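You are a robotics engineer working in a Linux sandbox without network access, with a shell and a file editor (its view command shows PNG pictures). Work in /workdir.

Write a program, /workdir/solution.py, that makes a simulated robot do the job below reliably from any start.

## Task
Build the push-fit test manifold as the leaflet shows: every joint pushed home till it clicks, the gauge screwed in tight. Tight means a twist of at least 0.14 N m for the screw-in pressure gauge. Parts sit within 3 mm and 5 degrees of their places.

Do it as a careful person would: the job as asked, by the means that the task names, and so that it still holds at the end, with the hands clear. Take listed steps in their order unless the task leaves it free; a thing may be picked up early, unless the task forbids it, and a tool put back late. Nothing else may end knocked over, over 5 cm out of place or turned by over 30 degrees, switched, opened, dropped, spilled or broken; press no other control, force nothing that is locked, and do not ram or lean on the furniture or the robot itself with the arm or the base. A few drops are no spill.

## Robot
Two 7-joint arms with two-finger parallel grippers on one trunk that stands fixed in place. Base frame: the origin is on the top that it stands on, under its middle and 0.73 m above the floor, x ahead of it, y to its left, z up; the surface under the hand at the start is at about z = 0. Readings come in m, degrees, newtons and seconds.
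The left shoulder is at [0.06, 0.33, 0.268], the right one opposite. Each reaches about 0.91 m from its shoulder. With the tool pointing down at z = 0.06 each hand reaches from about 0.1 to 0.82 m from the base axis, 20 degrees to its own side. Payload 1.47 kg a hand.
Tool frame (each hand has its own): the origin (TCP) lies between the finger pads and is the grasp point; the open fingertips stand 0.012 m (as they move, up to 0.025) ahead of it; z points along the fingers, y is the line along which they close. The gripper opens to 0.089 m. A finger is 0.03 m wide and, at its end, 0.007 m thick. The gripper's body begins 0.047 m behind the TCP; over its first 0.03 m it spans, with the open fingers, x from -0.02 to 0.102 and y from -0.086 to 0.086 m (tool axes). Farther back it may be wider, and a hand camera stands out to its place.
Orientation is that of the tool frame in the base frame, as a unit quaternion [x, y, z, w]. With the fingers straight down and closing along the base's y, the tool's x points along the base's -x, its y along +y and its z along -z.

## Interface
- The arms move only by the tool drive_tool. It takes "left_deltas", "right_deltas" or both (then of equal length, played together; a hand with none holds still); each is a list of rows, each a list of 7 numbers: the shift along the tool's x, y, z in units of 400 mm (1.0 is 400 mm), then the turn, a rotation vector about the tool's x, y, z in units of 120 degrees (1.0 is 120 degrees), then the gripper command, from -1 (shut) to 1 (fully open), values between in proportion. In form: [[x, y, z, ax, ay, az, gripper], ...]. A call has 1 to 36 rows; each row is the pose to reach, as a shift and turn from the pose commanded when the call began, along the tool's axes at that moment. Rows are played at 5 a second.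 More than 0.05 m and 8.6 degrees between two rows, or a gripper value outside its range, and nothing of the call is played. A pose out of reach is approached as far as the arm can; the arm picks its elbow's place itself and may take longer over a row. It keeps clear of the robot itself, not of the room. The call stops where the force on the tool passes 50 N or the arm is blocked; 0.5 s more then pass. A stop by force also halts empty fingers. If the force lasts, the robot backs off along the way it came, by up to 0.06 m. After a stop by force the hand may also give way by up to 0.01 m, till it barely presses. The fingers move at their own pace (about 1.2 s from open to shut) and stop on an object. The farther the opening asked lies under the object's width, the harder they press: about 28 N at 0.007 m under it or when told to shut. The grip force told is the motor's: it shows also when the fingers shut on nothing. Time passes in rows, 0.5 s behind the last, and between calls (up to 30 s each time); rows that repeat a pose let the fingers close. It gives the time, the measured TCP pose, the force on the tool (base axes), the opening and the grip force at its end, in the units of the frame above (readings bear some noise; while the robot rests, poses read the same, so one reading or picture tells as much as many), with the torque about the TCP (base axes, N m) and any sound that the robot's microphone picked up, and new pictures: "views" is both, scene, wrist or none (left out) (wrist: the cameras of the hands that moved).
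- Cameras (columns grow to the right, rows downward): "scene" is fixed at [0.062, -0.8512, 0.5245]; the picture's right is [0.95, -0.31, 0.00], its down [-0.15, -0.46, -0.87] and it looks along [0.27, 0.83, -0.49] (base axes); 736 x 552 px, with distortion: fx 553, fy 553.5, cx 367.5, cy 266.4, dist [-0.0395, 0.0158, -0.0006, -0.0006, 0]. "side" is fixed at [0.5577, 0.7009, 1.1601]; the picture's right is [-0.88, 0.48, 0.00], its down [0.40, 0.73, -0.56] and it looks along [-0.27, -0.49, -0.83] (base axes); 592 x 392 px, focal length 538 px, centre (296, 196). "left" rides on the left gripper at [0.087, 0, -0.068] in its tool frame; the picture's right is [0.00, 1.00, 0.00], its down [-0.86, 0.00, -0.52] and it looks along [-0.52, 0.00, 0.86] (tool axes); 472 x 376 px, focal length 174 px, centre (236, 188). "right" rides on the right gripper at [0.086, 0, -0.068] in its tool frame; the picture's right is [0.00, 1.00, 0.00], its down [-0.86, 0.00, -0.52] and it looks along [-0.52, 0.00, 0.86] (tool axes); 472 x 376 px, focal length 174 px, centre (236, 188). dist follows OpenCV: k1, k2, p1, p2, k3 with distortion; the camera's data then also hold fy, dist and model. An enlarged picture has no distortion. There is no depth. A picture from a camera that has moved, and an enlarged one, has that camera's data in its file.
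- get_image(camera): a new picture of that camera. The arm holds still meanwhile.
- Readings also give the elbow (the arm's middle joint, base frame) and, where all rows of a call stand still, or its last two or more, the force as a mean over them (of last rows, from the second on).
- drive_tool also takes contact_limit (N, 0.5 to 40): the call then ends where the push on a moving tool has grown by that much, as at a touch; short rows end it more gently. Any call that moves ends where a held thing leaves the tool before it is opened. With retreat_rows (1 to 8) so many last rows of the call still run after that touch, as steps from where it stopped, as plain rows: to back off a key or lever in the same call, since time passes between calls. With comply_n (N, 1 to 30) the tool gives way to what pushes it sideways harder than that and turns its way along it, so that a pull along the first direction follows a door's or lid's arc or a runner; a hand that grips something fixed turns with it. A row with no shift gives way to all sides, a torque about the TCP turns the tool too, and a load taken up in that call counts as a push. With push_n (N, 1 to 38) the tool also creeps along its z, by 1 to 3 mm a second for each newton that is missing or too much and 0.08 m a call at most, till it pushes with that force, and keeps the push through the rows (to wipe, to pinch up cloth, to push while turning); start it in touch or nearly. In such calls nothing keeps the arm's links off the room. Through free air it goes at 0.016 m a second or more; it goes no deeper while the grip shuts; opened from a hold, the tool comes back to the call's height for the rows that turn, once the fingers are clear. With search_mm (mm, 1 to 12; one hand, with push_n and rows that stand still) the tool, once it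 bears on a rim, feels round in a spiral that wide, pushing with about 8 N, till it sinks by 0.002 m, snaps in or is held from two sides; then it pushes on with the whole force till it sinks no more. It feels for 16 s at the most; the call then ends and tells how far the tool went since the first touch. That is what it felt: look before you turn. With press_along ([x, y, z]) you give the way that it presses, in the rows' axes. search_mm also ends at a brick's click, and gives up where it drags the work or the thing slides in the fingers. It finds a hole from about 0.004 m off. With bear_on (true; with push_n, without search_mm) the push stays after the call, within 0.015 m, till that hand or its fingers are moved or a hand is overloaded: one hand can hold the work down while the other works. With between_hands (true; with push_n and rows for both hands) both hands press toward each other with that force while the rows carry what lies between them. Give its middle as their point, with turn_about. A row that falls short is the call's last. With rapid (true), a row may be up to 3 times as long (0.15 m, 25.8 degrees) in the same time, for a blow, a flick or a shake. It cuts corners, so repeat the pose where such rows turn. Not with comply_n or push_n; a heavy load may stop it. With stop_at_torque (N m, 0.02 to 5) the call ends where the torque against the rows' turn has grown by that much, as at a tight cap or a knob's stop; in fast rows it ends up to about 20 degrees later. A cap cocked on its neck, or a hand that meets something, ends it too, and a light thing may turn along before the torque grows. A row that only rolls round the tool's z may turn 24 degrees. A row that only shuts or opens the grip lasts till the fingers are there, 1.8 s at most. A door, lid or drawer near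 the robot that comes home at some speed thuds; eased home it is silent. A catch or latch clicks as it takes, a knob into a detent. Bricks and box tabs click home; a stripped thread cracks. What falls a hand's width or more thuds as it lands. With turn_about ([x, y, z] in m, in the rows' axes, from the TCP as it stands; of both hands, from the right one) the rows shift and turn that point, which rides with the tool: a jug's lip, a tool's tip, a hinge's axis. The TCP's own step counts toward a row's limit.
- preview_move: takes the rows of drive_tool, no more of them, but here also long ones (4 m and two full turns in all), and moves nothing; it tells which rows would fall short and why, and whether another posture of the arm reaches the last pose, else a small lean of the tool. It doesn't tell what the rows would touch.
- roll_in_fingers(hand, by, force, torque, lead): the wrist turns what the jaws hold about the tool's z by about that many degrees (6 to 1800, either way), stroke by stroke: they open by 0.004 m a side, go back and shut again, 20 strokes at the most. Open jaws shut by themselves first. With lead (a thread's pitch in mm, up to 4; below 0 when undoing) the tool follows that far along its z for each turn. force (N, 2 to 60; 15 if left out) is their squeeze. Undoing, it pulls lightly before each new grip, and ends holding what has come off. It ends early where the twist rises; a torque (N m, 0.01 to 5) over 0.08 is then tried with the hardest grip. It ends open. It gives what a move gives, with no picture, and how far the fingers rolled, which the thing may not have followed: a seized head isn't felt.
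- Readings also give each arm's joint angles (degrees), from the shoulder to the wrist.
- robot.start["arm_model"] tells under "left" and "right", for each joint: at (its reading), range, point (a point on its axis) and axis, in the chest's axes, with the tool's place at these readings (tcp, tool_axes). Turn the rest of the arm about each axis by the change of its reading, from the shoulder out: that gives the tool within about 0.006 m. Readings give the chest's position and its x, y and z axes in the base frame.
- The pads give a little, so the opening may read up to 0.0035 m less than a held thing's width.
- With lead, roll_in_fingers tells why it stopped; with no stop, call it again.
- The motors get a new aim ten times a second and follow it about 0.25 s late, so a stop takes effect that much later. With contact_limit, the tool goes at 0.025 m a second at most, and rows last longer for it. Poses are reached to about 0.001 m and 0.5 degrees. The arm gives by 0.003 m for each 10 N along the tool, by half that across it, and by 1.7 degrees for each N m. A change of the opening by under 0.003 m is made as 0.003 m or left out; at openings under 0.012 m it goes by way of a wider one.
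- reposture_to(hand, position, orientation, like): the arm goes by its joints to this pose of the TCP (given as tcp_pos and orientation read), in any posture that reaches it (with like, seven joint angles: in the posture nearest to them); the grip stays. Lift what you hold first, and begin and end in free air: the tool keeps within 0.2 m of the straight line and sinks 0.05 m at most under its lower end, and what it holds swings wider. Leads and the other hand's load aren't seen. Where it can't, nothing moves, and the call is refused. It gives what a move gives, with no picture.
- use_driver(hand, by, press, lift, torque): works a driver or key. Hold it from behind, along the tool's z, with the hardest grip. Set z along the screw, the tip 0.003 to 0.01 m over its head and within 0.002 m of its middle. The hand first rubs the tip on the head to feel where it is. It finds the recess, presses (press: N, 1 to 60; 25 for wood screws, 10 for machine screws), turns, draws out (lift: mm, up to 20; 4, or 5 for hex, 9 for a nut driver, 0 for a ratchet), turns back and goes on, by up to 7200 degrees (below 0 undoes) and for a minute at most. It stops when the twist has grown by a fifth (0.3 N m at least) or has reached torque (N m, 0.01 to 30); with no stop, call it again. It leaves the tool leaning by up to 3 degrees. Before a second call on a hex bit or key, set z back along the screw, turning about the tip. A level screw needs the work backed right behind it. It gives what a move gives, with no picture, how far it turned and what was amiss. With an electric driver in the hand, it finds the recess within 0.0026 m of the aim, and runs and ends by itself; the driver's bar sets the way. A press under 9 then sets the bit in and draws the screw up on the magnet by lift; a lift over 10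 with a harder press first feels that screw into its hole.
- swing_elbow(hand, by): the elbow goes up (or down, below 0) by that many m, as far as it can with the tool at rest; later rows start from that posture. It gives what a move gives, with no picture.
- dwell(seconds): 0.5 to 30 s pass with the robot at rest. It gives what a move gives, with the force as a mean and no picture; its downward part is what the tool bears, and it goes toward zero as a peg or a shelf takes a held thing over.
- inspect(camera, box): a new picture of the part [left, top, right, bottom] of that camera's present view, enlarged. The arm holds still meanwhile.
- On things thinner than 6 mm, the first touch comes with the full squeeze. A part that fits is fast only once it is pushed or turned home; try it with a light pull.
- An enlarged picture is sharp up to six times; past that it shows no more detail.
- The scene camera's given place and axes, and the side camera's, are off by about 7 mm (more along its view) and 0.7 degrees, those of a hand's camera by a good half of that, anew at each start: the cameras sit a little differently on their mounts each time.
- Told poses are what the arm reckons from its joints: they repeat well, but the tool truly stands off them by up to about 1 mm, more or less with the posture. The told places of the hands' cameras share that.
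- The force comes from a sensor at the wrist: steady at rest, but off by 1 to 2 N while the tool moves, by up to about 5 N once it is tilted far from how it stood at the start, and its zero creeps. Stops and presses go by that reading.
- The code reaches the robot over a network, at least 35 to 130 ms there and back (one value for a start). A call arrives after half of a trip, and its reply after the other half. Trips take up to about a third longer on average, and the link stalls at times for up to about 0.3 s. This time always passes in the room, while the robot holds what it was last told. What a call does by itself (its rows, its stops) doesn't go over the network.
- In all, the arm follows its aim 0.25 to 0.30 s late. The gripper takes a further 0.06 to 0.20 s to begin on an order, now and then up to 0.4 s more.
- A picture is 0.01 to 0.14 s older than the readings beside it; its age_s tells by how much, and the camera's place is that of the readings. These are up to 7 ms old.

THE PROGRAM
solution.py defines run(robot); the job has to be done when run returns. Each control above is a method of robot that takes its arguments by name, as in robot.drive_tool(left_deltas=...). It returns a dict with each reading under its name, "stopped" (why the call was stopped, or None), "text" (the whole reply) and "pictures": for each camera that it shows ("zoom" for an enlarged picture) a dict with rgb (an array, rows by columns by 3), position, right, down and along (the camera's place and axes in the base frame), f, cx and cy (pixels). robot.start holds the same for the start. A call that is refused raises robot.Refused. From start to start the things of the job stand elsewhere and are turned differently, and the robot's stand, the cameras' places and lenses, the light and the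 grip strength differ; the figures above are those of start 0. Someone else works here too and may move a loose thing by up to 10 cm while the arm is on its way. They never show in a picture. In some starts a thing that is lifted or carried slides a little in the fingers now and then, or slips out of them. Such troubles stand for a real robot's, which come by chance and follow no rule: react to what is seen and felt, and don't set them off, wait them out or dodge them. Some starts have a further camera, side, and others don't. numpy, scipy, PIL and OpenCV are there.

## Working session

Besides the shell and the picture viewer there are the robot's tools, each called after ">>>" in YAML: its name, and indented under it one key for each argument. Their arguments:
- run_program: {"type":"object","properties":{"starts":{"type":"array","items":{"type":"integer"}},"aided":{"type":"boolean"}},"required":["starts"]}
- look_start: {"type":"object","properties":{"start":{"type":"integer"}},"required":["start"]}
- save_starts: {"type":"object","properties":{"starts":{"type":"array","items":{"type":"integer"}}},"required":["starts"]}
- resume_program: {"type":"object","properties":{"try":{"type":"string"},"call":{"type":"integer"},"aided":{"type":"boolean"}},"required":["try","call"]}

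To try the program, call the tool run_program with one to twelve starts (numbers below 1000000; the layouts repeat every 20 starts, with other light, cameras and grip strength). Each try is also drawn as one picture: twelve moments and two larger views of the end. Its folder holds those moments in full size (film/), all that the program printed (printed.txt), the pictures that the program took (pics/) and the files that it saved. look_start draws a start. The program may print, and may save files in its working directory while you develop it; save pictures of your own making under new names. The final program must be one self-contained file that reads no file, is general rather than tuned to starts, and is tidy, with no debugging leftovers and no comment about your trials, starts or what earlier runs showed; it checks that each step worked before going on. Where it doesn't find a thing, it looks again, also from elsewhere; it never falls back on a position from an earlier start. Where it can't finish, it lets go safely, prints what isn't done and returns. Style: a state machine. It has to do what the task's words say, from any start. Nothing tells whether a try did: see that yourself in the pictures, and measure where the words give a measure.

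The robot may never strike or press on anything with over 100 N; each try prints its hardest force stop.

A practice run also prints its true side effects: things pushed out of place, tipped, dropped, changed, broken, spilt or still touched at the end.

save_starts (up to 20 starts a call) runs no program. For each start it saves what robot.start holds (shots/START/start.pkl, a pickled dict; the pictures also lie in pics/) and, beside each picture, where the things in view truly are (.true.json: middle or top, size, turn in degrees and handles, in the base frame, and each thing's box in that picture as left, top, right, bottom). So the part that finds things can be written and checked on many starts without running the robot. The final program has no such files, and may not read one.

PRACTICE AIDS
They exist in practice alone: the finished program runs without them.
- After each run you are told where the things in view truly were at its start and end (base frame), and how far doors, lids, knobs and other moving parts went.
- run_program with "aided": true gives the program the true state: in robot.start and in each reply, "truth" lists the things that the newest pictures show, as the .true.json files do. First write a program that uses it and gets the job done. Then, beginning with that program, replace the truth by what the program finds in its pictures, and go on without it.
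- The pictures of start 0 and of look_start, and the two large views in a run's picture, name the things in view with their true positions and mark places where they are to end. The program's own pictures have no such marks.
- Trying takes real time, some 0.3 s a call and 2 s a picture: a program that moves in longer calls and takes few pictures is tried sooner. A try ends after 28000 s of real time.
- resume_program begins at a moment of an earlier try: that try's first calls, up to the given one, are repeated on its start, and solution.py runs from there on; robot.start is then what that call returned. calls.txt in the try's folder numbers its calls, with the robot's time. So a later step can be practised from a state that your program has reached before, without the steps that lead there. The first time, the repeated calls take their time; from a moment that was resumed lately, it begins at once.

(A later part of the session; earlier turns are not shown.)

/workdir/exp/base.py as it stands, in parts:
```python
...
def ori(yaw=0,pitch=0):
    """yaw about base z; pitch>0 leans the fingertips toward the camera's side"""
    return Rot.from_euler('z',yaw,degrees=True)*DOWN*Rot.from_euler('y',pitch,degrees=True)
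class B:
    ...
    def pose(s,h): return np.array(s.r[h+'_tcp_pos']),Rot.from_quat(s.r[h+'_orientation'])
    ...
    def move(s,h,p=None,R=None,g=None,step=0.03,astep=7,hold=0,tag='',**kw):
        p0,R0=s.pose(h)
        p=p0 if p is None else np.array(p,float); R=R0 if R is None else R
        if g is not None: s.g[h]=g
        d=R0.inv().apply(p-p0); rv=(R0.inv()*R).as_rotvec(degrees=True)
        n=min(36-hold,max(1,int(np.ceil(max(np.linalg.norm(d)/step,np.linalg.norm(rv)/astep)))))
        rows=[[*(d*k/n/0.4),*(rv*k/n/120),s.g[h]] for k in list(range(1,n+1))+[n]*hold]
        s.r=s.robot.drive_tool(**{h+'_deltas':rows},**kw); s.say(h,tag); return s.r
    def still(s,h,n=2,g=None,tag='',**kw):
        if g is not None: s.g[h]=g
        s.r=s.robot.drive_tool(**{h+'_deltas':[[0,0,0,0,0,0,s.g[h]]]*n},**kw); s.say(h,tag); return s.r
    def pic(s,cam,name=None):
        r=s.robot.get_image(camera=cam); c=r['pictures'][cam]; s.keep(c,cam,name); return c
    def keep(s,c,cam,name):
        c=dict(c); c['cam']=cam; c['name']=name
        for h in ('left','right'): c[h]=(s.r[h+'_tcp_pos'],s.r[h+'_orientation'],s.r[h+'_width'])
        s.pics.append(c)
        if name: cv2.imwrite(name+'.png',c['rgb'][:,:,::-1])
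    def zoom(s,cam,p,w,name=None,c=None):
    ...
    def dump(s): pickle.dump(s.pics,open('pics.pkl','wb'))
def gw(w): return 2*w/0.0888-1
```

View /workdir/view/a.png

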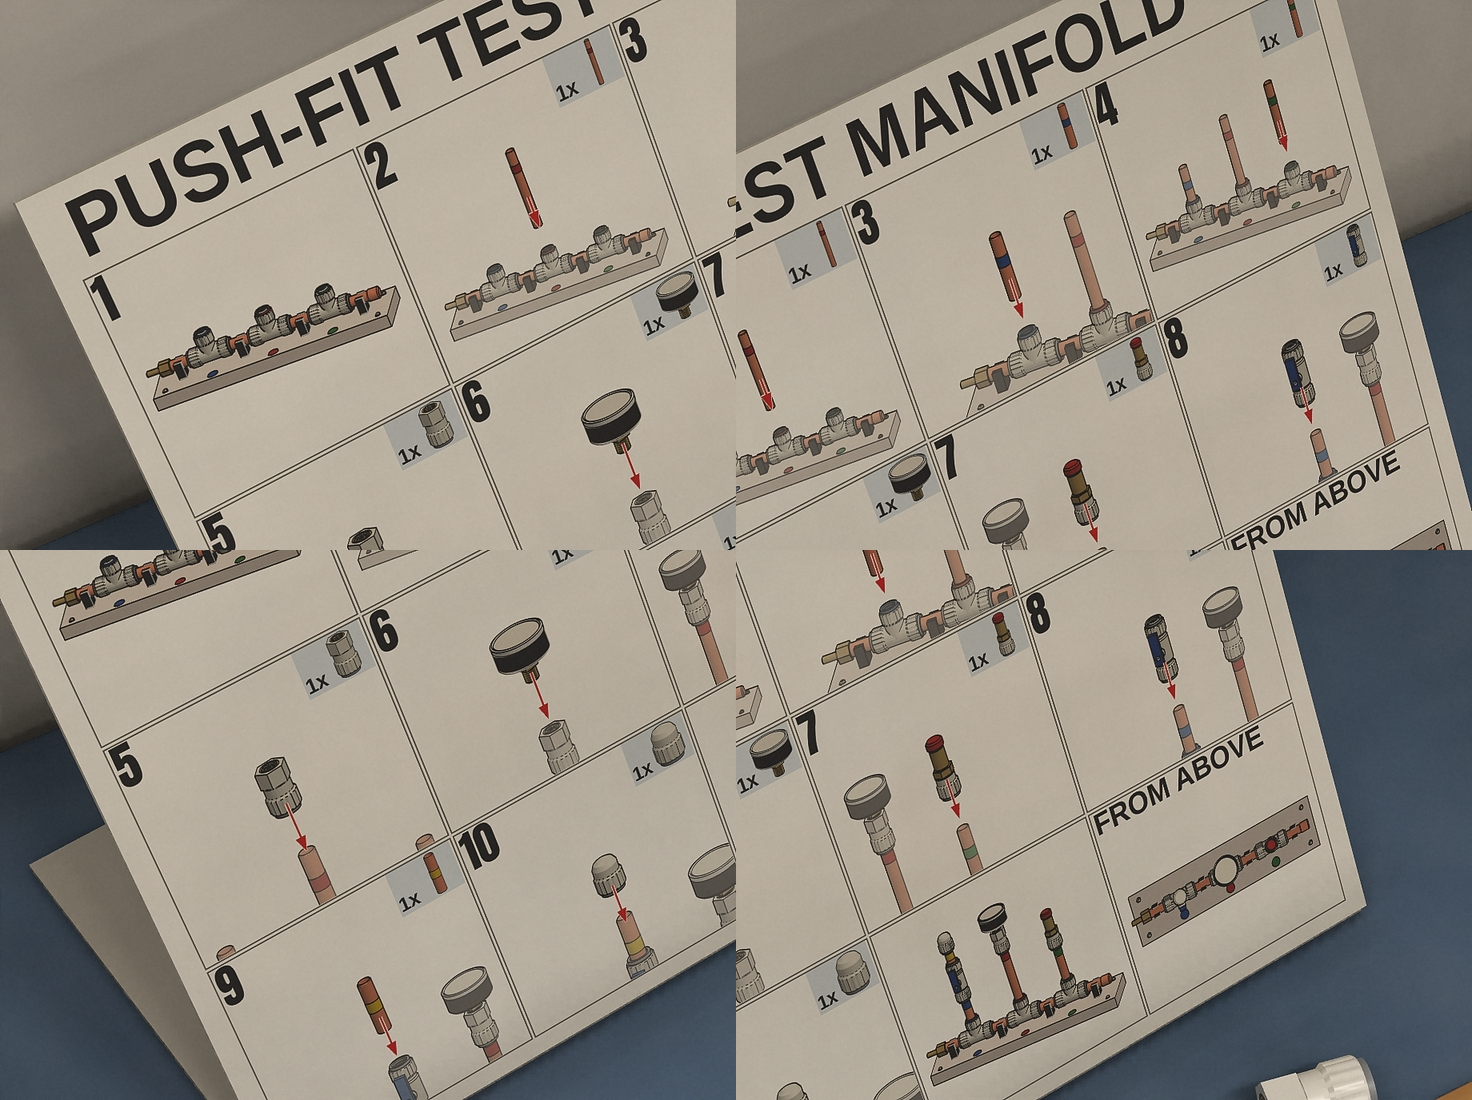

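```bash
cd /workdir; sed -i "s/c\[h\]=(s.r/c['hand_'+h]=(s.r/" exp/base.py; python3 - <<'E'
import pickle,numpy as np,cv2
from scipy.spatial.transform import Rotation as Rot
P=pickle.load(open('runs/005_start0/pics.pkl','rb'))
for c in P:
    c['hand_left']=c.pop('left'); c['hand_right']=c['right']; c['right']=np.cross(c['down'],c['along'])
pickle.dump(P,open('runs/005_start0/pics.pkl','wb'))
for c in P[::2]:
    p,q,w=c['hand_left']; R=Rot.from_quat(q)
    print(c['name'],np.round(R.inv().apply(c['position']-p),4),np.round(R.inv().apply(c['along']),4),np.round(R.inv().apply(c['right']),4),c['f'])
ims={c['name']:c['rgb'][:,:,::-1] for c in P}
rows=[np.hstack([ims[f'w{k}']]+[ims[f'z{k}_{j}'] for j in range(3)]) for k in (0,2,4)]
cv2.imwrite('view/a.png',np.vstack(rows))
E
```

```text
w0 [ 0.0876 -0.0003 -0.0668] [-0.5167  0.0012  0.8561] [ 3.000e-04  9.999e-01 -1.200e-03] 174.1
z0_1 [ 0.0878 -0.0003 -0.0667] [-5.17e-01  8.00e-04  8.56e-01] [-3.0e-04  1.0e+00 -1.1e-03] 623.5
w1 [ 0.0872  0.     -0.0667] [-5.168e-01  4.000e-04  8.562e-01] [ 0.0000e+00  1.0001e+00 -4.0000e-04] 174.1
z1_1 [ 0.0871 -0.0002 -0.0668] [-5.169e-01  6.000e-04  8.561e-01] [-0.e+00  1.e+00 -7.e-04] 507.5
w2 [ 0.0868 -0.0001 -0.0669] [-0.5172  0.0019  0.8558] [ 0.0015  0.9999 -0.0013] 174.1
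z2_1 [ 0.0867 -0.0001 -0.067 ] [-0.5172  0.0016  0.8559] [ 1.7000e-03  1.0001e+00 -9.0000e-04] 622.6
w3 [ 0.0868 -0.0007 -0.0669] [-0.5159  0.0009  0.8567] [ 1.2e-03  1.0e+00 -3.0e-04] 174.1
z3_1 [ 0.0869 -0.0009 -0.0668] [-0.5158  0.0011  0.8567] [ 1.4e-03  1.0e+00 -5.0e-04] 606.2
w4 [ 0.0859 -0.0005 -0.067 ] [-5.173e-01 -1.000e-04  8.558e-01] [5.e-04 1.e+00 4.e-04] 174.1
z4_1 [ 0.086  -0.0005 -0.067 ] [-5.174e-01 -2.000e-04  8.557e-01] [4.000e-04 9.999e-01 4.000e-04] 673.7
w5 [ 0.0861 -0.0007 -0.0673] [-0.5141  0.002   0.8577] [ 3.0e-04  1.0e+00 -2.1e-03] 174.1
z5_1 [ 0.0863 -0.0008 -0.0673] [-5.102e-01 -4.000e-04  8.600e-01] [-8.e-04  1.e+00  0.e+00] 654.7
w6 [ 0.0861 -0.0005 -0.0669] [-5.166e-01 -4.000e-04  8.563e-01] [0.0011 1.0001 0.0011] 174.1
z6_1 [ 0.0861 -0.0005 -0.0669] [-5.166e-01 -4.000e-04  8.563e-01] [0.001  1.     0.0011] 661.3
```

View /workdir/view/a.png

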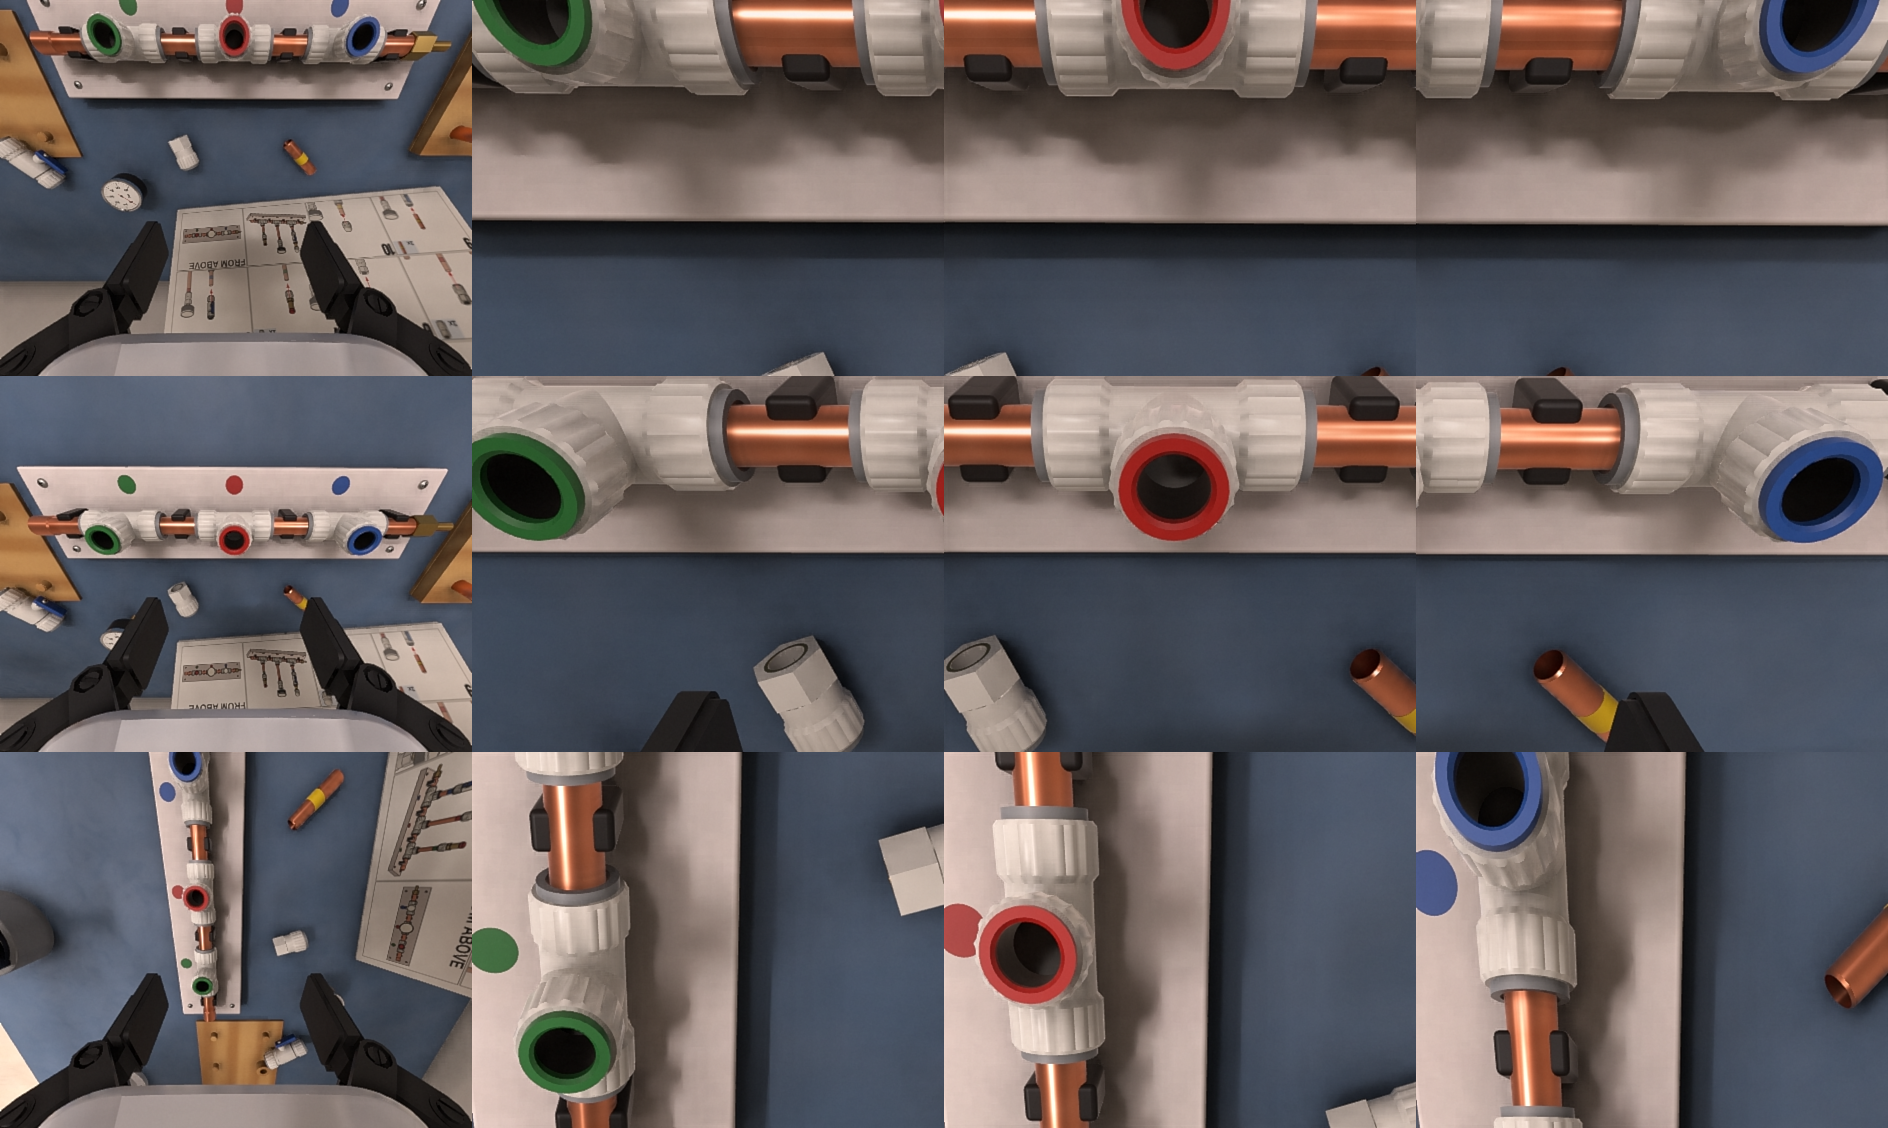

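```bash
cd /workdir; cat > tools/ba.py <<'E'
import pickle,numpy as np,cv2,sys
from scipy.spatial.transform import Rotation as Rot
from scipy.optimize import least_squares
np.set_printoptions(precision=4,suppress=True,linewidth=200)
def masks(rgb):
    f=cv2.GaussianBlur(rgb.astype(np.float32),(0,0),0.7)+3; r,g,b=f[...,0],f[...,1],f[...,2]
    return dict(red=(r>1.9*g)&(r>1.9*b)&(abs(g-b)<0.25*g+6)&(r>70),green=(g>1.3*r)&(g>1.3*b)&(g>45),blue=(b>1.55*r)&(b>1.38*g)&(b>70))
def feats(c):
    out={}
    for k,m in masks(c['rgb']).items():
        cs,hi=cv2.findContours(m.astype(np.uint8),cv2.RETR_CCOMP,cv2.CHAIN_APPROX_NONE)
        for i,ct in enumerate(cs):
            if hi[0][i][3]>=0 or len(ct)<20: continue
            x,y,w,h=cv2.boundingRect(ct)
            if x==0 or y==0 or x+w>=472 or y+h>=376: continue
            e=cv2.fitEllipse(ct); A=np.pi*e[1][0]*e[1][1]/4
            if abs(cv2.contourArea(ct)/A-1)>0.03: continue
            mm=np.zeros(m.shape,np.uint8); cv2.drawContours(mm,[ct],-1,1,-1)
            fill=m[mm>0].mean()
            if fill>0.95: out[k+'_dot']=(np.array(e[0]),e[1])
            elif hi[0][i][2]>=0: out[k+'_ring']=(np.array(e[0]),e[1])
    return out
if __name__=='__main__':
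    P=pickle.load(open(sys.argv[1],'rb'))
    obs=[]
    for c in P:
        for k,(uv,ax) in feats(c).items(): obs.append((c,k,uv,ax))
    names=sorted({o[1] for o in obs}); print(len(obs),names)
    for mode in ('cam','tcp'):
      for cal in (0,1):
        def res(x):
            pts=x[6:].reshape(-1,3); r=[]
            for c,k,uv,ax in obs:
                Rc=np.array([c['right'],c['down'],c['along']]).T; pc=c['position']
                if mode=='tcp':
                    p,q,w=c['hand_'+c['cam']]; R=Rot.from_quat(q); pc=p+R.apply([.0865,0,-.067])
                if cal: pc=pc+Rc@x[:3]; Rc=Rc@Rot.from_rotvec(x[3:6]).as_matrix()
                d=(pts[names.index(k)]-pc)@Rc
                r+=list((np.array([c['cx'],c['cy']])+c['f']*d[:2]/d[2]-uv-0.5)*d[2]/c['f']*1000)
            return np.r_[r,x[:3]/0.004*.2,x[3:6]/0.007*.2]
        s=least_squares(res,np.r_[np.zeros(6),np.tile([.27,.05,.03],len(names))],x_scale=0.001,loss='soft_l1',f_scale=0.5)
        print(mode,cal,'rms mm',np.sqrt(np.mean(s.fun**2)),'med',np.median(abs(s.fun)),s.x[:3]*1000,np.degrees(s.x[3:6]))
        if cal:
          for n,p in zip(names,s.x[6:].reshape(-1,3)):
            dia=[min(ax)*((p-c['position'])@c['along'])/c['f'] for c,k,uv,ax in obs if k==n]
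            print('   ',n,p,np.array(dia))
E
python3 tools/ba.py runs/005_start0/pics.pkl
```

```text
40 ['blue_dot', 'blue_ring', 'green_dot', 'green_ring', 'red_dot', 'red_ring']
cam 0 rms mm 1.0001221745584803 med 0.30751834763645697 [0. 0. 0.] [0. 0. 0.]
cam 1 rms mm 0.19208873914979196 med 0.12432142574969897 [-0.1435 -1.7916  5.8184] [-0.0558  0.5437 -0.0644]
    blue_dot [0.2342 0.1443 0.0133] [0.0134 0.0113 0.0117 0.0107 0.0141 0.0108 0.0141]
    blue_ring [0.2649 0.1447 0.0643] [0.0198 0.0221 0.0181 0.0197 0.0199 0.0201]
    green_dot [ 0.2343 -0.0442  0.0136] [0.0116 0.0122 0.0123]
    green_ring [ 0.2651 -0.0452  0.0636] [0.0206 0.0183 0.0174 0.0175 0.0202 0.0167 0.0159 0.0194]
    red_dot [0.2343 0.0497 0.0122] [0.0137 0.0137 0.0125 0.015 ]
    red_ring [0.265  0.0498 0.0641] [0.0216 0.0212 0.0214 0.0223 0.0215 0.0227 0.0209 0.0224 0.0202 0.0221 0.02   0.0221]
tcp 0 rms mm 1.0018115556698 med 0.2896366019921677 [0. 0. 0.] [0. 0. 0.]
tcp 1 rms mm 0.18253319254465533 med 0.10653895837046728 [0.0498 0.5411 2.2119] [ 0.0508  0.4564 -0.1287]
    blue_dot [0.2345 0.1445 0.017 ] [0.0131 0.0111 0.0115 0.0105 0.0139 0.0106 0.0139]
    blue_ring [0.2653 0.145  0.0679] [0.0194 0.0215 0.0177 0.0193 0.0193 0.0196]
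    green_dot [ 0.2346 -0.0449  0.0167] [0.0114 0.0121 0.0122]
    green_ring [ 0.2656 -0.0455  0.0674] [0.0202 0.0179 0.0171 0.0172 0.0198 0.0165 0.0157 0.0191]
    red_dot [0.2346 0.0496 0.0165] [0.0134 0.0134 0.0122 0.0147]
    red_ring [0.2655 0.0497 0.0681] [0.021  0.0205 0.0209 0.0218 0.021  0.0222 0.0204 0.0219 0.0197 0.0216 0.0195 0.0216]
```

```bash
cd /workdir; cat > exp/e2.py <<'E'
def run(robot):
    b=B(robot)
    b.move('right',[0.25,-0.3,0.3],ori(0))
    h='left'
    for name,xy,top,tee,off in [('red',[.345,.385],.135,[.265,.05],0),('blue',[.345,.325],.08,[.265,.145],0.002),('green',[.265,.385],.105,[.265,-.045],0.0035)]:
        L=top-.005; yaw=0 if name!='blue' else 90
        b.move(h,[*xy,0.2],ori(yaw),g=gw(0.04),hold=1)
        b.move(h,[*xy,top-0.005],ori(yaw),hold=1)
        b.move(h,[*xy,top-0.005],ori(yaw),hold=1)
        b.still(h,1,g=-1,tag='grip'); b.still(h,2)
        b.pic(h,name+'_grip')
        b.move(h,[*xy,0.15+L],ori(yaw))
        b.move(h,[tee[0]+off,tee[1],0.15+L],ori(yaw))
        b.move(h,[tee[0]+off,tee[1],0.075+L-0.005],ori(yaw),hold=1)
        b.move(h,[tee[0]+off,tee[1],0.075+L-0.005],ori(yaw),hold=2)
        b.pic(h,name+'_over'); b.zoom(h,[*tee,0.08],0.05,name+'_overz')
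        b.move(h,[tee[0]+off,tee[1],0.03+L-0.005],ori(yaw),step=0.002,contact_limit=3,tag='touch')
        b.still(h,3)
        if off>0.003:
            b.still(h,2,push_n=15,search_mm=5,tag='search')
        for F in (5,10,15,20,25,30):
            r=b.still(h,8,push_n=F,tag=f'push{F}')
            if 'click' in r['text']: break
        b.still(h,3)
        p,R=b.pose(h)
        b.move(h,p+[0,0,0.006],R,step=0.001,contact_limit=6,tag='pull')
        b.move(h,p,R)
        b.still(h,1,g=gw(0.04),tag='open')
        b.move(h,[p[0],p[1],0.25],R)
        b.pic(h,name+'_done')
    b.dump()
E
cat exp/base.py exp/e2.py > solution.py
```

```text
(no output)
```

>>> run_program:
  starts: [0]

```text
start 0: the program ran to its end; ended at 133 s after 80 calls; force stops 0; side effects: none; picture: runs/006_start0/film.png
truly, at the start (base frame, m): red-taped copper pipe middle [0.345, 0.385, 0.07], turned -90.0 degrees; blue-taped copper pipe middle [0.345, 0.325, 0.043], turned -90.0 degrees; green-taped copper pipe middle [0.265, 0.385, 0.055], turned -90.0 degrees; push-fit gauge fitting middle [0.376, -0.017, 0.013], turned -160.0 degrees; screw-in pressure gauge middle [0.425, -0.101, 0.022], turned -178.0 degrees; push-fit relief valve middle [0.221, -0.437, 0.012], turned -83.0 degrees; push-fit shut-off valve middle [0.388, -0.221, 0.016], turned 93.0 degrees; yellow-taped copper pipe middle [0.384, 0.142, 0.008], turned -45.0 degrees; push-fit stop end middle [0.091, -0.231, 0.016], turned -59.0 degrees; leaflet middle [0.551, 0.174, 0.133], turned -84.0 degrees
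truly, at the end (base frame, m): red-taped copper pipe middle [0.265, 0.05, 0.117], turned -90.0 degrees; blue-taped copper pipe middle [0.266, 0.137, 0.104], turned -110.0 degrees; green-taped copper pipe middle [0.307, -0.046, 0.045], turned -103.0 degrees; push-fit gauge fitting middle [0.376, -0.017, 0.013], turned -160.0 degrees; screw-in pressure gauge middle [0.425, -0.101, 0.022], turned -178.0 degrees; push-fit relief valve middle [0.221, -0.437, 0.012], turned -83.0 degrees; push-fit shut-off valve middle [0.388, -0.221, 0.016], turned 93.0 degrees; yellow-taped copper pipe middle [0.384, 0.142, 0.008], turned -45.0 degrees; push-fit stop end middle [0.091, -0.231, 0.016], turned -59.0 degrees; leaflet middle [0.551, 0.174, 0.133], turned -84.0 degrees
, 0.0] w 0.0143 27.4 q [  70.   -1.  -10.  134.    0.   47. -119.]  
search left t 111.6 [0.2827, -0.046, 0.0981] [0.001, 0.999, 0.003, 0.04] F [1.1, 0.2, 2.0] T [0.04, -0.02, 0.01] w 0.0143 28.1 q [  70.    4.   -9.  136.   -6.   38. -115.] stopped in row 2 (left hand): it sank and bears again, or is held from two sides; the commanded pose is now the measured one ['the left tool went since the first touch: [0.0131, -0.0005, -0.0242]', 'stopped in row 2 (left hand): it sank and bears again, or is held from two sides; the commanded pose is now the measured one']
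push5 left t 113.8 [0.2827, -0.046, 0.0981] [0.002, 0.999, 0.002, 0.039] F [0.1, 1.5, 5.0] T [0.06, 0.04, -0.02] w 0.0143 27.6 q [  70.    4.   -9.  136.   -6.   38. -115.]  
push10 left t 116.0 [0.2828, -0.0461, 0.098] [0.003, 0.999, 0.001, 0.038] F [-1.1, 3.8, 9.5] T [0.1, 0.14, -0.05] w 0.0143 27.3 q [  70.    4.   -9.  136.   -5.   38. -115.]  
push15 left t 118.2 [0.283, -0.0462, 0.0979] [0.004, 0.999, 0.002, 0.038] F [-2.4, 7.2, 16.0] T [0.14, 0.26, -0.11] w 0.0143 28.0 q [  70.    4.   -9.  136.   -5.   38. -116.]  
push20 left t 120.5 [0.2831, -0.0463, 0.0979] [0.004, 0.999, 0.002, 0.037] F [-3.2, 9.3, 20.5] T [0.2, 0.35, -0.13] w 0.0143 27.6 q [  70.    4.   -9.  136.   -5.   38. -116.]  
push25 left t 122.7 [0.2832, -0.0464, 0.0978] [0.004, 0.999, 0.003, 0.034] F [-5.9, 11.9, 25.2] T [0.27, 0.43, -0.16] w 0.0143 28.1 q [  69.    5.   -9.  136.   -5.   38. -116.]  
push30 left t 124.9 [0.283, -0.0466, 0.0981] [0.004, 0.999, 0.002, 0.033] F [-6.6, 13.8, 29.4] T [0.35, 0.51, -0.18] w 0.0143 27.8 q [  69.    5.   -9.  136.   -4.   38. -116.]  
 left t 126.1 [0.283, -0.0467, 0.0981] [0.004, 0.999, 0.002, 0.033] F [-6.7, 13.6, 29.3] T [0.36, 0.51, -0.19] w 0.0143 28.0 q [  69.    5.   -9.  136.   -4.   38. -116.]  
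pull left t 128.1 [0.2829, -0.0466, 0.0982] [0.004, 0.999, 0.002, 0.036] F [-4.7, 6.0, 16.0] T [0.18, 0.3, -0.08] w 0.0143 28.2 q [  69.    4.   -9.  136.   -5.   38. -116.]  
 left t 128.9 [0.2829, -0.0466, 0.0982] [0.004, 0.999, 0.002, 0.036] F [-4.7, 5.9, 15.9] T [0.19, 0.29, -0.09] w 0.0143 27.8 q [  69.    4.   -9.  136.   -5.   38. -116.]  
open left t 131.2 [0.2827, -0.0464, 0.0982] [0.004, 0.999, 0.002, 0.036] F [0.0, -0.2, 0.1] T [0.03, 0.0, 0.0] w 0.0403 0.0 q [  69.    4.   -9.  136.   -5.   38. -116.]  
 left t 133.0 [0.2837, -0.0464, 0.2429] [0.004, 0.999, 0.001, 0.037] F [-0.5, -0.2, -0.1] T [0.03, -0.08, 0.0] w 0.0403 0.1 q [  68.   -8.   -7.  124.   -5.   62. -117.]
```

```bash
cd /workdir; cut -c1-420 runs/006*/printed.txt | sed -e 's/ q \[[^]]*\]//' 
```

```text
 right t 2.8 [0.2502, -0.2997, 0.2995] [0.001, 1.0, 0.001, 0.001] F [0.4, 0.0, 0.1] T [0.0, 0.07, 0.01] w 0.0887 0.0  
 left t 5.0 [0.3443, 0.3851, 0.1997] [0.001, 1.0, -0.002, 0.001] F [-0.3, 0.1, 0.0] T [-0.01, -0.05, 0.0] w 0.0403 0.0  
 left t 6.4 [0.3455, 0.3854, 0.1306] [0.001, 1.0, 0.002, 0.001] F [-0.5, 0.1, -0.5] T [-0.02, -0.08, 0.0] w 0.0403 0.0  
 left t 7.4 [0.3452, 0.3846, 0.1295] [-0.003, 1.0, -0.002, -0.001] F [-0.3, 0.2, -0.1] T [-0.02, -0.04, 0.0] w 0.0403 0.1  
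grip left t 9.1 [0.3452, 0.3846, 0.1295] [-0.003, 1.0, -0.002, -0.001] F [-0.3, 0.1, -0.1] T [-0.01, -0.04, 0.0] w 0.0149 27.8  
 left t 10.1 [0.3452, 0.3846, 0.1295] [-0.003, 1.0, -0.002, -0.001] F [-0.2, 0.3, 0.0] T [-0.02, -0.03, 0.0] w 0.0149 27.9  
 left t 12.0 [0.3445, 0.3848, 0.2798] [0.002, 1.0, 0.0, -0.002] F [-0.1, -0.4, -0.7] T [0.07, -0.02, 0.0] w 0.0149 27.8  
 left t 15.0 [0.2659, 0.0487, 0.2789] [0.001, 1.0, 0.003, 0.0] F [-0.3, -0.1, -0.2] T [0.03, -0.03, -0.01] w 0.0149 28.0  
 left t 16.4 [0.265, 0.0512, 0.1997] [0.0, 1.0, -0.001, 0.001] F [-0.3, 0.0, -0.2] T [0.01, -0.03, 0.0] w 0.0149 27.6  
 left t 17.6 [0.2656, 0.05, 0.2] [0.001, 1.0, -0.001, 0.001] F [0.0, -0.1, -0.5] T [0.01, 0.0, 0.0] w 0.0149 27.6  
touch left t 21.2 [0.2651, 0.0495, 0.1776] [-0.004, 1.0, 0.0, 0.001] F [-0.2, -0.1, 0.2] T [0.06, 0.0, 0.01] w 0.0149 28.3 stopped in row 14 (left hand): the force on the tool changed by as much as was asked; the commanded pose now lies on the row's line, as far along as the tool got ["stopped in row 14 (left hand): the force on the tool changed by as much as was asked; t
 left t 22.4 [0.2651, 0.0494, 0.1776] [-0.004, 1.0, 0.0, 0.001] F [-0.2, -0.1, 0.1] T [0.03, -0.01, 0.0] w 0.0149 27.1  
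push5 left t 24.7 [0.2651, 0.0492, 0.1775] [-0.004, 1.0, 0.001, 0.001] F [-1.0, 1.4, 5.8] T [0.11, 0.05, 0.0] w 0.0149 27.9  
push10 left t 26.9 [0.2652, 0.049, 0.1774] [-0.004, 1.0, 0.0, 0.001] F [-1.3, 1.2, 9.4] T [0.21, 0.11, 0.0] w 0.0149 27.3  
push15 left t 29.1 [0.2659, 0.0488, 0.1771] [-0.004, 1.0, 0.0, 0.001] F [-1.9, 2.2, 14.6] T [0.36, 0.13, 0.01] w 0.0149 28.4  
push20 left t 31.3 [0.2662, 0.0483, 0.176] [-0.004, 1.0, 0.0, 0.003] F [-3.0, 6.1, 21.3] T [0.37, 0.14, 0.02] w 0.0149 28.3  ['heard: snap']
push25 left t 33.5 [0.2666, 0.0486, 0.173] [-0.004, 1.0, 0.0, 0.004] F [-3.3, 7.3, 23.2] T [0.36, 0.08, -0.01] w 0.0149 27.6  
push30 left t 35.8 [0.2673, 0.0487, 0.1615] [-0.004, 1.0, 0.0, 0.004] F [-1.5, 6.9, 24.4] T [0.43, 0.05, 0.0] w 0.0149 27.8  
 left t 37.0 [0.2673, 0.0487, 0.1614] [-0.004, 1.0, 0.0, 0.004] F [-1.5, 7.0, 24.3] T [0.43, 0.06, -0.01] w 0.0149 27.8  
pull left t 39.0 [0.2668, 0.0492, 0.1614] [-0.005, 1.0, 0.0, 0.004] F [0.6, 3.7, 11.7] T [0.24, -0.12, 0.02] w 0.0149 27.7  
 left t 39.8 [0.2669, 0.0491, 0.1614] [-0.004, 1.0, 0.001, 0.004] F [0.5, 3.5, 11.5] T [0.18, -0.11, 0.11] w 0.0149 28.1  
open left t 42.1 [0.2665, 0.0498, 0.1613] [-0.004, 1.0, 0.001, 0.004] F [-0.1, 0.1, -0.2] T [-0.02, 0.0, 0.0] w 0.0397 0.2  
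 left t 43.3 [0.2672, 0.0483, 0.2436] [-0.004, 1.0, 0.001, 0.0] F [0.0, 0.0, -0.1] T [0.01, 0.0, 0.01] w 0.0397 0.0  
 left t 46.8 [0.3458, 0.3246, 0.199] [-0.706, 0.708, 0.0, 0.001] F [-0.3, -0.1, -0.1] T [0.02, -0.05, 0.01] w 0.0397 0.0  
 left t 48.6 [0.3449, 0.3239, 0.0752] [-0.705, 0.709, 0.0, 0.001] F [-0.1, -0.1, 0.0] T [0.02, -0.01, 0.0] w 0.0397 0.1  
 left t 49.6 [0.345, 0.3251, 0.075] [0.708, -0.706, 0.003, 0.004] F [0.0, -0.2, -0.1] T [0.03, 0.0, 0.0] w 0.0397 0.1  
grip left t 51.2 [0.345, 0.3251, 0.075] [0.708, -0.706, 0.002, 0.003] F [0.1, -0.3, -0.1] T [0.04, 0.02, 0.01] w 0.0149 27.9  
 left t 52.3 [0.345, 0.3251, 0.075] [0.708, -0.706, 0.002, 0.003] F [0.0, -0.2, -0.2] T [0.03, 0.0, 0.0] w 0.0149 28.0  
 left t 54.2 [0.3454, 0.3254, 0.2254] [0.708, -0.707, 0.001, 0.002] F [0.2, 0.1, -0.4] T [-0.01, 0.03, 0.0] w 0.0149 27.6  
 left t 56.3 [0.2665, 0.1443, 0.2237] [-0.706, 0.708, 0.002, 0.003] F [0.1, -0.3, -0.2] T [0.05, 0.02, 0.0] w 0.0143 28.0  
 left t 57.8 [0.2669, 0.1455, 0.1447] [-0.706, 0.708, 0.001, -0.001] F [-0.1, 0.2, -0.2] T [-0.03, 0.0, 0.01] w 0.0143 28.2  
 left t 59.0 [0.2679, 0.1448, 0.145] [0.709, -0.705, -0.001, 0.001] F [-0.3, 0.2, -0.3] T [-0.03, -0.03, 0.0] w 0.0143 28.1  
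touch left t 60.6 [0.2672, 0.1453, 0.1421] [0.709, -0.705, -0.001, 0.001] F [-0.1, 0.1, 0.8] T [0.04, 0.04, 0.01] w 0.0143 28.1 stopped in row 4 (left hand): the force on the tool changed by as much as was asked; the commanded pose now lies on the row's line, as far along as the tool got ["stopped in row 4 (left hand): the force on the tool changed by as much as was asked; the c
 left t 61.8 [0.2674, 0.1452, 0.1421] [0.709, -0.705, -0.001, 0.001] F [-0.1, -0.1, 0.5] T [0.01, -0.02, 0.0] w 0.0143 28.0  
push5 left t 64.0 [0.2674, 0.1444, 0.1421] [0.709, -0.705, -0.001, 0.0] F [-1.2, 0.7, 5.1] T [0.17, 0.02, 0.01] w 0.0143 27.9  
push10 left t 66.2 [0.2678, 0.1441, 0.1421] [0.709, -0.705, -0.003, 0.0] F [-2.8, 2.0, 9.8] T [0.23, 0.16, 0.02] w 0.0143 27.7  
push15 left t 68.4 [0.2681, 0.1437, 0.1418] [0.709, -0.705, -0.001, 0.001] F [-4.3, 1.0, 13.7] T [0.22, 0.16, 0.01] w 0.0143 27.9  
push20 left t 70.6 [0.2684, 0.1429, 0.1419] [0.709, -0.705, -0.001, 0.002] F [-6.4, 1.2, 19.5] T [0.27, 0.28, 0.02] w 0.0143 28.1  
push25 left t 72.9 [0.2683, 0.1416, 0.1412] [0.708, -0.706, 0.0, 0.004] F [-8.0, 0.3, 24.7] T [0.17, 0.43, 0.02] w 0.0149 27.3  
push30 left t 75.1 [0.2684, 0.1408, 0.1303] [0.708, -0.706, 0.001, 0.006] F [-10.3, -2.8, 23.8] T [-0.05, 0.51, 0.04] w 0.0143 27.8  
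 left t 76.3 [0.2684, 0.1408, 0.1302] [0.708, -0.706, 0.001, 0.006] F [-10.3, -2.8, 23.6] T [-0.03, 0.5, 0.04] w 0.0143 28.3  
pull left t 78.3 [0.2676, 0.1412, 0.1303] [0.708, -0.707, 0.006, 0.004] F [-4.0, -4.3, 8.8] T [-0.26, 0.14, 0.0] w 0.0143 28.2  
 left t 79.1 [0.2685, 0.141, 0.1302] [0.708, -0.706, 0.0, 0.009] F [-4.2, -4.4, 9.9] T [-0.18, 0.18, 0.0] w 0.0143 27.3  
open left t 81.0 [0.2682, 0.1411, 0.1301] [0.707, -0.707, -0.001, 0.008] F [0.0, -0.4, 0.2] T [0.06, -0.01, 0.0] w 0.0403 0.1  
 left t 82.4 [0.268, 0.1426, 0.2449] [0.709, -0.705, -0.002, 0.002] F [-0.5, 0.1, 0.2] T [-0.01, -0.09, 0.0] w 0.0403 0.0  
 left t 85.9 [0.2638, 0.3851, 0.1998] [-0.001, 1.0, 0.002, 0.004] F [-0.3, -0.3, 0.1] T [0.06, -0.04, 0.0] w 0.0403 0.1  
 left t 87.5 [0.2647, 0.3846, 0.1008] [-0.002, 1.0, 0.0, -0.002] F [-0.1, -0.5, 0.2] T [0.07, -0.01, 0.0] w 0.0403 0.0  
 left t 88.5 [0.2648, 0.3847, 0.0996] [0.003, 1.0, 0.0, -0.002] F [0.1, -0.3, 0.1] T [0.04, 0.02, 0.0] w 0.0403 0.0  
grip left t 90.0 [0.2648, 0.3847, 0.0995] [0.003, 1.0, 0.0, -0.002] F [0.0, -0.3, 0.0] T [0.04, 0.01, 0.0] w 0.0149 27.5  
 left t 91.0 [0.2648, 0.3847, 0.0995] [0.003, 1.0, 0.0, -0.002] F [0.2, -0.3, 0.0] T [0.03, 0.04, 0.0] w 0.0149 28.2  
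 left t 92.9 [0.2648, 0.3853, 0.2504] [-0.001, 1.0, -0.002, 0.0] F [-0.1, 0.1, -0.4] T [-0.02, -0.01, 0.0] w 0.0149 28.2  
 left t 96.5 [0.2689, -0.0457, 0.2489] [0.0, 1.0, 0.002, 0.001] F [-0.3, -0.4, -0.3] T [0.06, -0.04, 0.0] w 0.0143 28.3  
 left t 98.0 [0.2689, -0.0437, 0.1696] [0.0, 1.0, 0.002, 0.001] F [0.0, -0.1, -0.4] T [0.01, 0.0, 0.0] w 0.0143 27.9  
 left t 99.2 [0.2683, -0.0452, 0.1697] [0.0, 1.0, -0.003, 0.0] F [-0.2, -0.1, 0.1] T [0.02, -0.02, 0.0] w 0.0143 28.1  
touch left t 103.6 [0.2682, -0.0453, 0.1402] [0.0, 1.0, -0.003, 0.0] F [-0.4, -0.3, -0.4] T [0.05, -0.04, 0.0] w 0.0143 27.9 stopped in row 18 (left hand): the force on the tool changed by as much as was asked; the commanded pose now lies on the row's line, as far along as the tool got ["stopped in row 18 (left hand): the force on the tool changed by as much as was asked;
 left t 104.8 [0.268, -0.0452, 0.1403] [0.0, 1.0, -0.003, 0.0] F [-0.2, -0.4, -0.5] T [0.06, -0.03, 0.0] w 0.0143 27.4  
search left t 111.6 [0.2827, -0.046, 0.0981] [0.001, 0.999, 0.003, 0.04] F [1.1, 0.2, 2.0] T [0.04, -0.02, 0.01] w 0.0143 28.1 stopped in row 2 (left hand): it sank and bears again, or is held from two sides; the commanded pose is now the measured one ['the left tool went since the first touch: [0.0131, -0.0005, -0.0242]', 'stopped in row 2 (left hand): it sank and bears 
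push5 left t 113.8 [0.2827, -0.046, 0.0981] [0.002, 0.999, 0.002, 0.039] F [0.1, 1.5, 5.0] T [0.06, 0.04, -0.02] w 0.0143 27.6  
push10 left t 116.0 [0.2828, -0.0461, 0.098] [0.003, 0.999, 0.001, 0.038] F [-1.1, 3.8, 9.5] T [0.1, 0.14, -0.05] w 0.0143 27.3  
push15 left t 118.2 [0.283, -0.0462, 0.0979] [0.004, 0.999, 0.002, 0.038] F [-2.4, 7.2, 16.0] T [0.14, 0.26, -0.11] w 0.0143 28.0  
push20 left t 120.5 [0.2831, -0.0463, 0.0979] [0.004, 0.999, 0.002, 0.037] F [-3.2, 9.3, 20.5] T [0.2, 0.35, -0.13] w 0.0143 27.6  
push25 left t 122.7 [0.2832, -0.0464, 0.0978] [0.004, 0.999, 0.003, 0.034] F [-5.9, 11.9, 25.2] T [0.27, 0.43, -0.16] w 0.0143 28.1  
push30 left t 124.9 [0.283, -0.0466, 0.0981] [0.004, 0.999, 0.002, 0.033] F [-6.6, 13.8, 29.4] T [0.35, 0.51, -0.18] w 0.0143 27.8  
 left t 126.1 [0.283, -0.0467, 0.0981] [0.004, 0.999, 0.002, 0.033] F [-6.7, 13.6, 29.3] T [0.36, 0.51, -0.19] w 0.0143 28.0  
pull left t 128.1 [0.2829, -0.0466, 0.0982] [0.004, 0.999, 0.002, 0.036] F [-4.7, 6.0, 16.0] T [0.18, 0.3, -0.08] w 0.0143 28.2  
 left t 128.9 [0.2829, -0.0466, 0.0982] [0.004, 0.999, 0.002, 0.036] F [-4.7, 5.9, 15.9] T [0.19, 0.29, -0.09] w 0.0143 27.8  
open left t 131.2 [0.2827, -0.0464, 0.0982] [0.004, 0.999, 0.002, 0.036] F [0.0, -0.2, 0.1] T [0.03, 0.0, 0.0] w 0.0403 0.0  
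 left t 133.0 [0.2837, -0.0464, 0.2429] [0.004, 0.999, 0.001, 0.037] F [-0.5, -0.2, -0.1] T [0.03, -0.08, 0.0] w 0.0403 0.1  
```

```bash
cd /workdir; cat > tools/mont.py <<'E'
import cv2,sys,numpy as np,glob
# mont.py out ncols scale files...
out,n,sc=sys.argv[1],int(sys.argv[2]),float(sys.argv[3])
ims=[]
for f in sys.argv[4:]:
    im=cv2.imread(f)
    if im is None: print('missing',f); continue
    if ims: im=cv2.resize(im,ims[0].shape[1::-1],interpolation=cv2.INTER_AREA)
    else: im=cv2.resize(im,None,fx=sc,fy=sc,interpolation=cv2.INTER_AREA if sc<1 else cv2.INTER_CUBIC)
    cv2.putText(im,f.split('/')[-1][:-4],(4,14),0,0.45,(0,255,255),1); ims.append(im)
while len(ims)%n: ims.append(ims[0]*0)
cv2.imwrite(out,np.vstack([np.hstack(ims[i:i+n]) for i in range(0,len(ims),n)]))
E
cd runs/006_start0; python3 ../../tools/mont.py ../../view/a.png 3 1 red_grip.png red_over.png red_overz.png green_grip.png green_over.png green_overz.png
```

```text
(no output)
```

View /workdir/view/a.png

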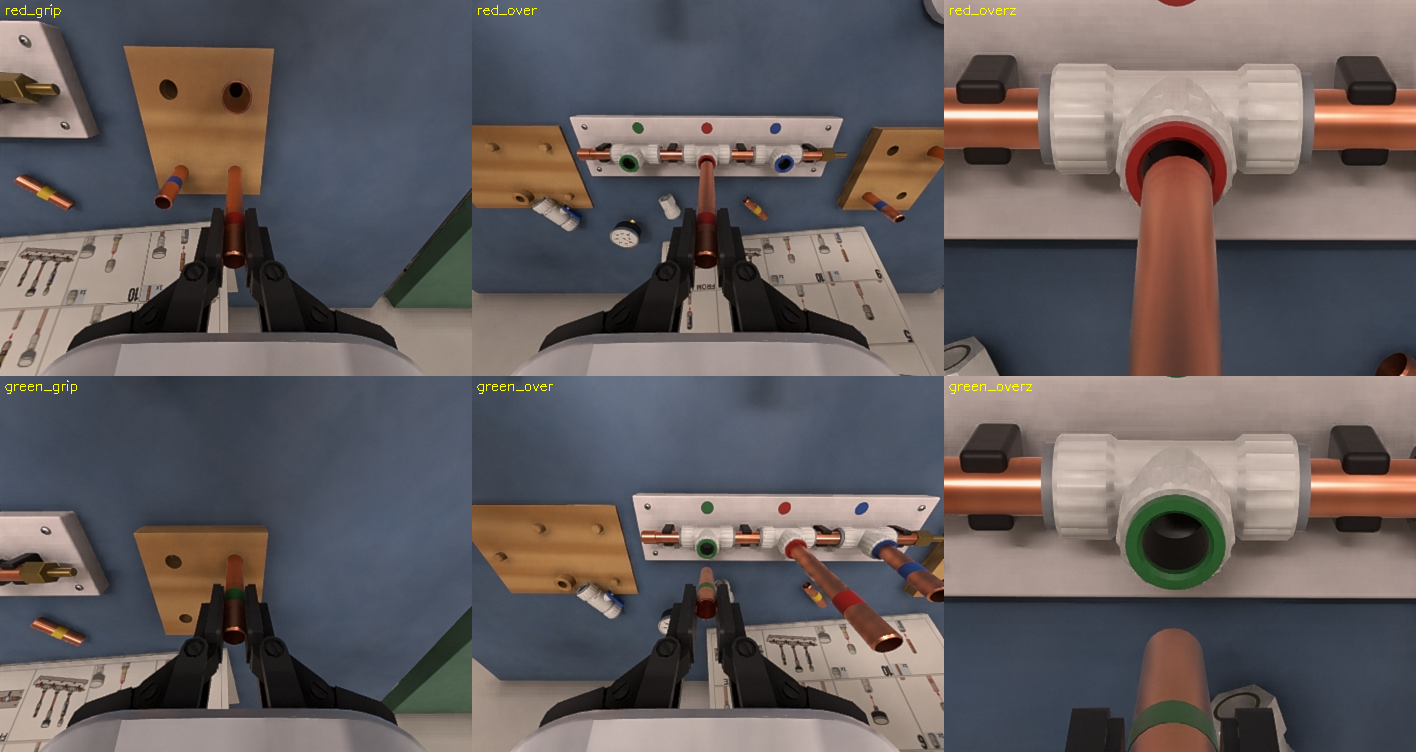

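```bash
cd /workdir; cat >> exp/base.py <<'E'
class C(B):
    """tracks the commanded pose; (yaw,pitch) interpolation"""
    def __init__(s,robot):
        B.__init__(s,robot); s.cmd={h:s.pose(h) for h in s.g}; s.yp={h:(0.,0.) for h in s.g}
    def go(s,h,p=None,yaw=None,pitch=None,g=None,step=0.04,astep=8,hold=0,tag='',quiet=False,**kw):
        p0,R0=s.cmd[h]; y0,t0=s.yp[h]
        p=p0 if p is None else np.array(p,float); yaw=y0 if yaw is None else yaw; pitch=t0 if pitch is None else pitch
        if g is not None: s.g[h]=g
        n=max(1,int(np.ceil(max(np.linalg.norm(p-p0)/step,np.hypot(yaw-y0,pitch-t0)/astep)-1e-6)))
        ps=[(p0+(p-p0)*k/n,ori(y0+(yaw-y0)*k/n,t0+(pitch-t0)*k/n)) for k in list(range(1,n+1))+[n]*hold]
        for i in range(0,len(ps),18):
            p0,R0=s.cmd[h]
            rows=[[*(R0.inv().apply(a-p0)/0.4),*((R0.inv()*R).as_rotvec(degrees=True)/120),s.g[h]] for a,R in ps[i:i+18]]
            s.r=s.robot.drive_tool(**{h+'_deltas':rows},**kw); s.cmd[h]=ps[i:i+18][-1]
            if s.r['stopped']: s.cmd[h]=s.pose(h); break
        s.yp[h]=(yaw,pitch)
        pm,Rm=s.pose(h); r=s.r
        extra=[l[:150] for l in r['text'].split('\n') if not l.startswith(('left_','right_','left j','right j','chest','clock'))]
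        if not quiet or extra: print(tag,h[0],'t',r['clock'],pm,'e',np.round((pm-p)*1000,1),np.round((Rm*ori(yaw,pitch).inv()).as_rotvec(degrees=True),2),'F',r[h+'_contact_force'],'w',r[h+'_width'],'q',np.round(r[h+'_joint angles']).astype(int),extra or '')
        return r
def cam_over(target,height,yaw,pitch):
    return np.array(target)+[0,0,height]-ori(yaw,pitch).apply([.0865,0,-.067])
E
cat > exp/e3.py <<'E'
def run(robot):
    b=C(robot)
    T={t['name']:t for t in robot.start['truth']} if 'truth' in robot.start else {}
    print(robot.start.get('truth'))
    b.go('left',[0.3,0.45,0.3],quiet=True)
    h='right'
    print('tracking')
    P=np.array([0.265,0.05,0.2])
    b.go(h,P+[0,0,.05]); b.go(h,P+[0,0,.01]); b.go(h,hold=3); b.go(h,P,step=0.003)
    for d in ([.0003,0,0],[.0006,0,0],[.001,0,0],[.002,0,0],[.0015,0,0],[.001,0,0],[0,0,0],[0,.0005,0],[0,.001,0],[0,0,0],[0,0,-.005],[0,0,-.01]): b.go(h,P+d,tag=str(d))
    print('calib')
    M=np.array([0.265,0.05,0.06]); k=0
    for yaw,pitch,off,ht in [(0,20,[-.02,0,0],.17),(0,0,[-.08,0,0],.25),(-90,20,[0,0,0],.2),(-90,45,[0,-0.03,0],.2),(-180,20,[0,0,0],.17),(-180,-20,[.12,0,0],.17),(-260,15,[0,-0.02,0],.2)]:
        b.go(h,cam_over(M+off,ht,yaw,pitch),yaw,pitch,hold=1)
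        b.pic(h,f'w{k}')
        for j,dy in enumerate((-0.095,0.095)):
            try: b.zoom(h,M+[-.01,dy,0],0.05,f'z{k}_{j}')
            except Exception as e: print(e)
        k+=1
    print('parts')
    for name,c,yaw in [('fit',[.376,-.017,.013],-250),('gauge',[.425,-.101,.022],-180),('valve',[.388,-.221,.016],-90),('relief',[.221,-.437,.012],-90),('stop',[.091,-.231,.016],-180)]:
        b.go(h,cam_over(c,.3,yaw,15),yaw,15,quiet=True)
        b.go(h,cam_over(c,.17,yaw,15),yaw,15,hold=1)
        b.zoom(h,c,0.05,name+'_top')
        side=ori(yaw,0).apply([1,0,0])
        b.go(h,cam_over(np.array(c)+side*.11,.13,yaw,0),yaw,0,hold=1)
        b.zoom(h,c,0.05,name+'_obl')
        b.go(h,b.cmd[h][0]+[0,0,.12],quiet=True)
    b.dump()
E
cat exp/base.py exp/e3.py > solution.py
```

```text
(no output)
```

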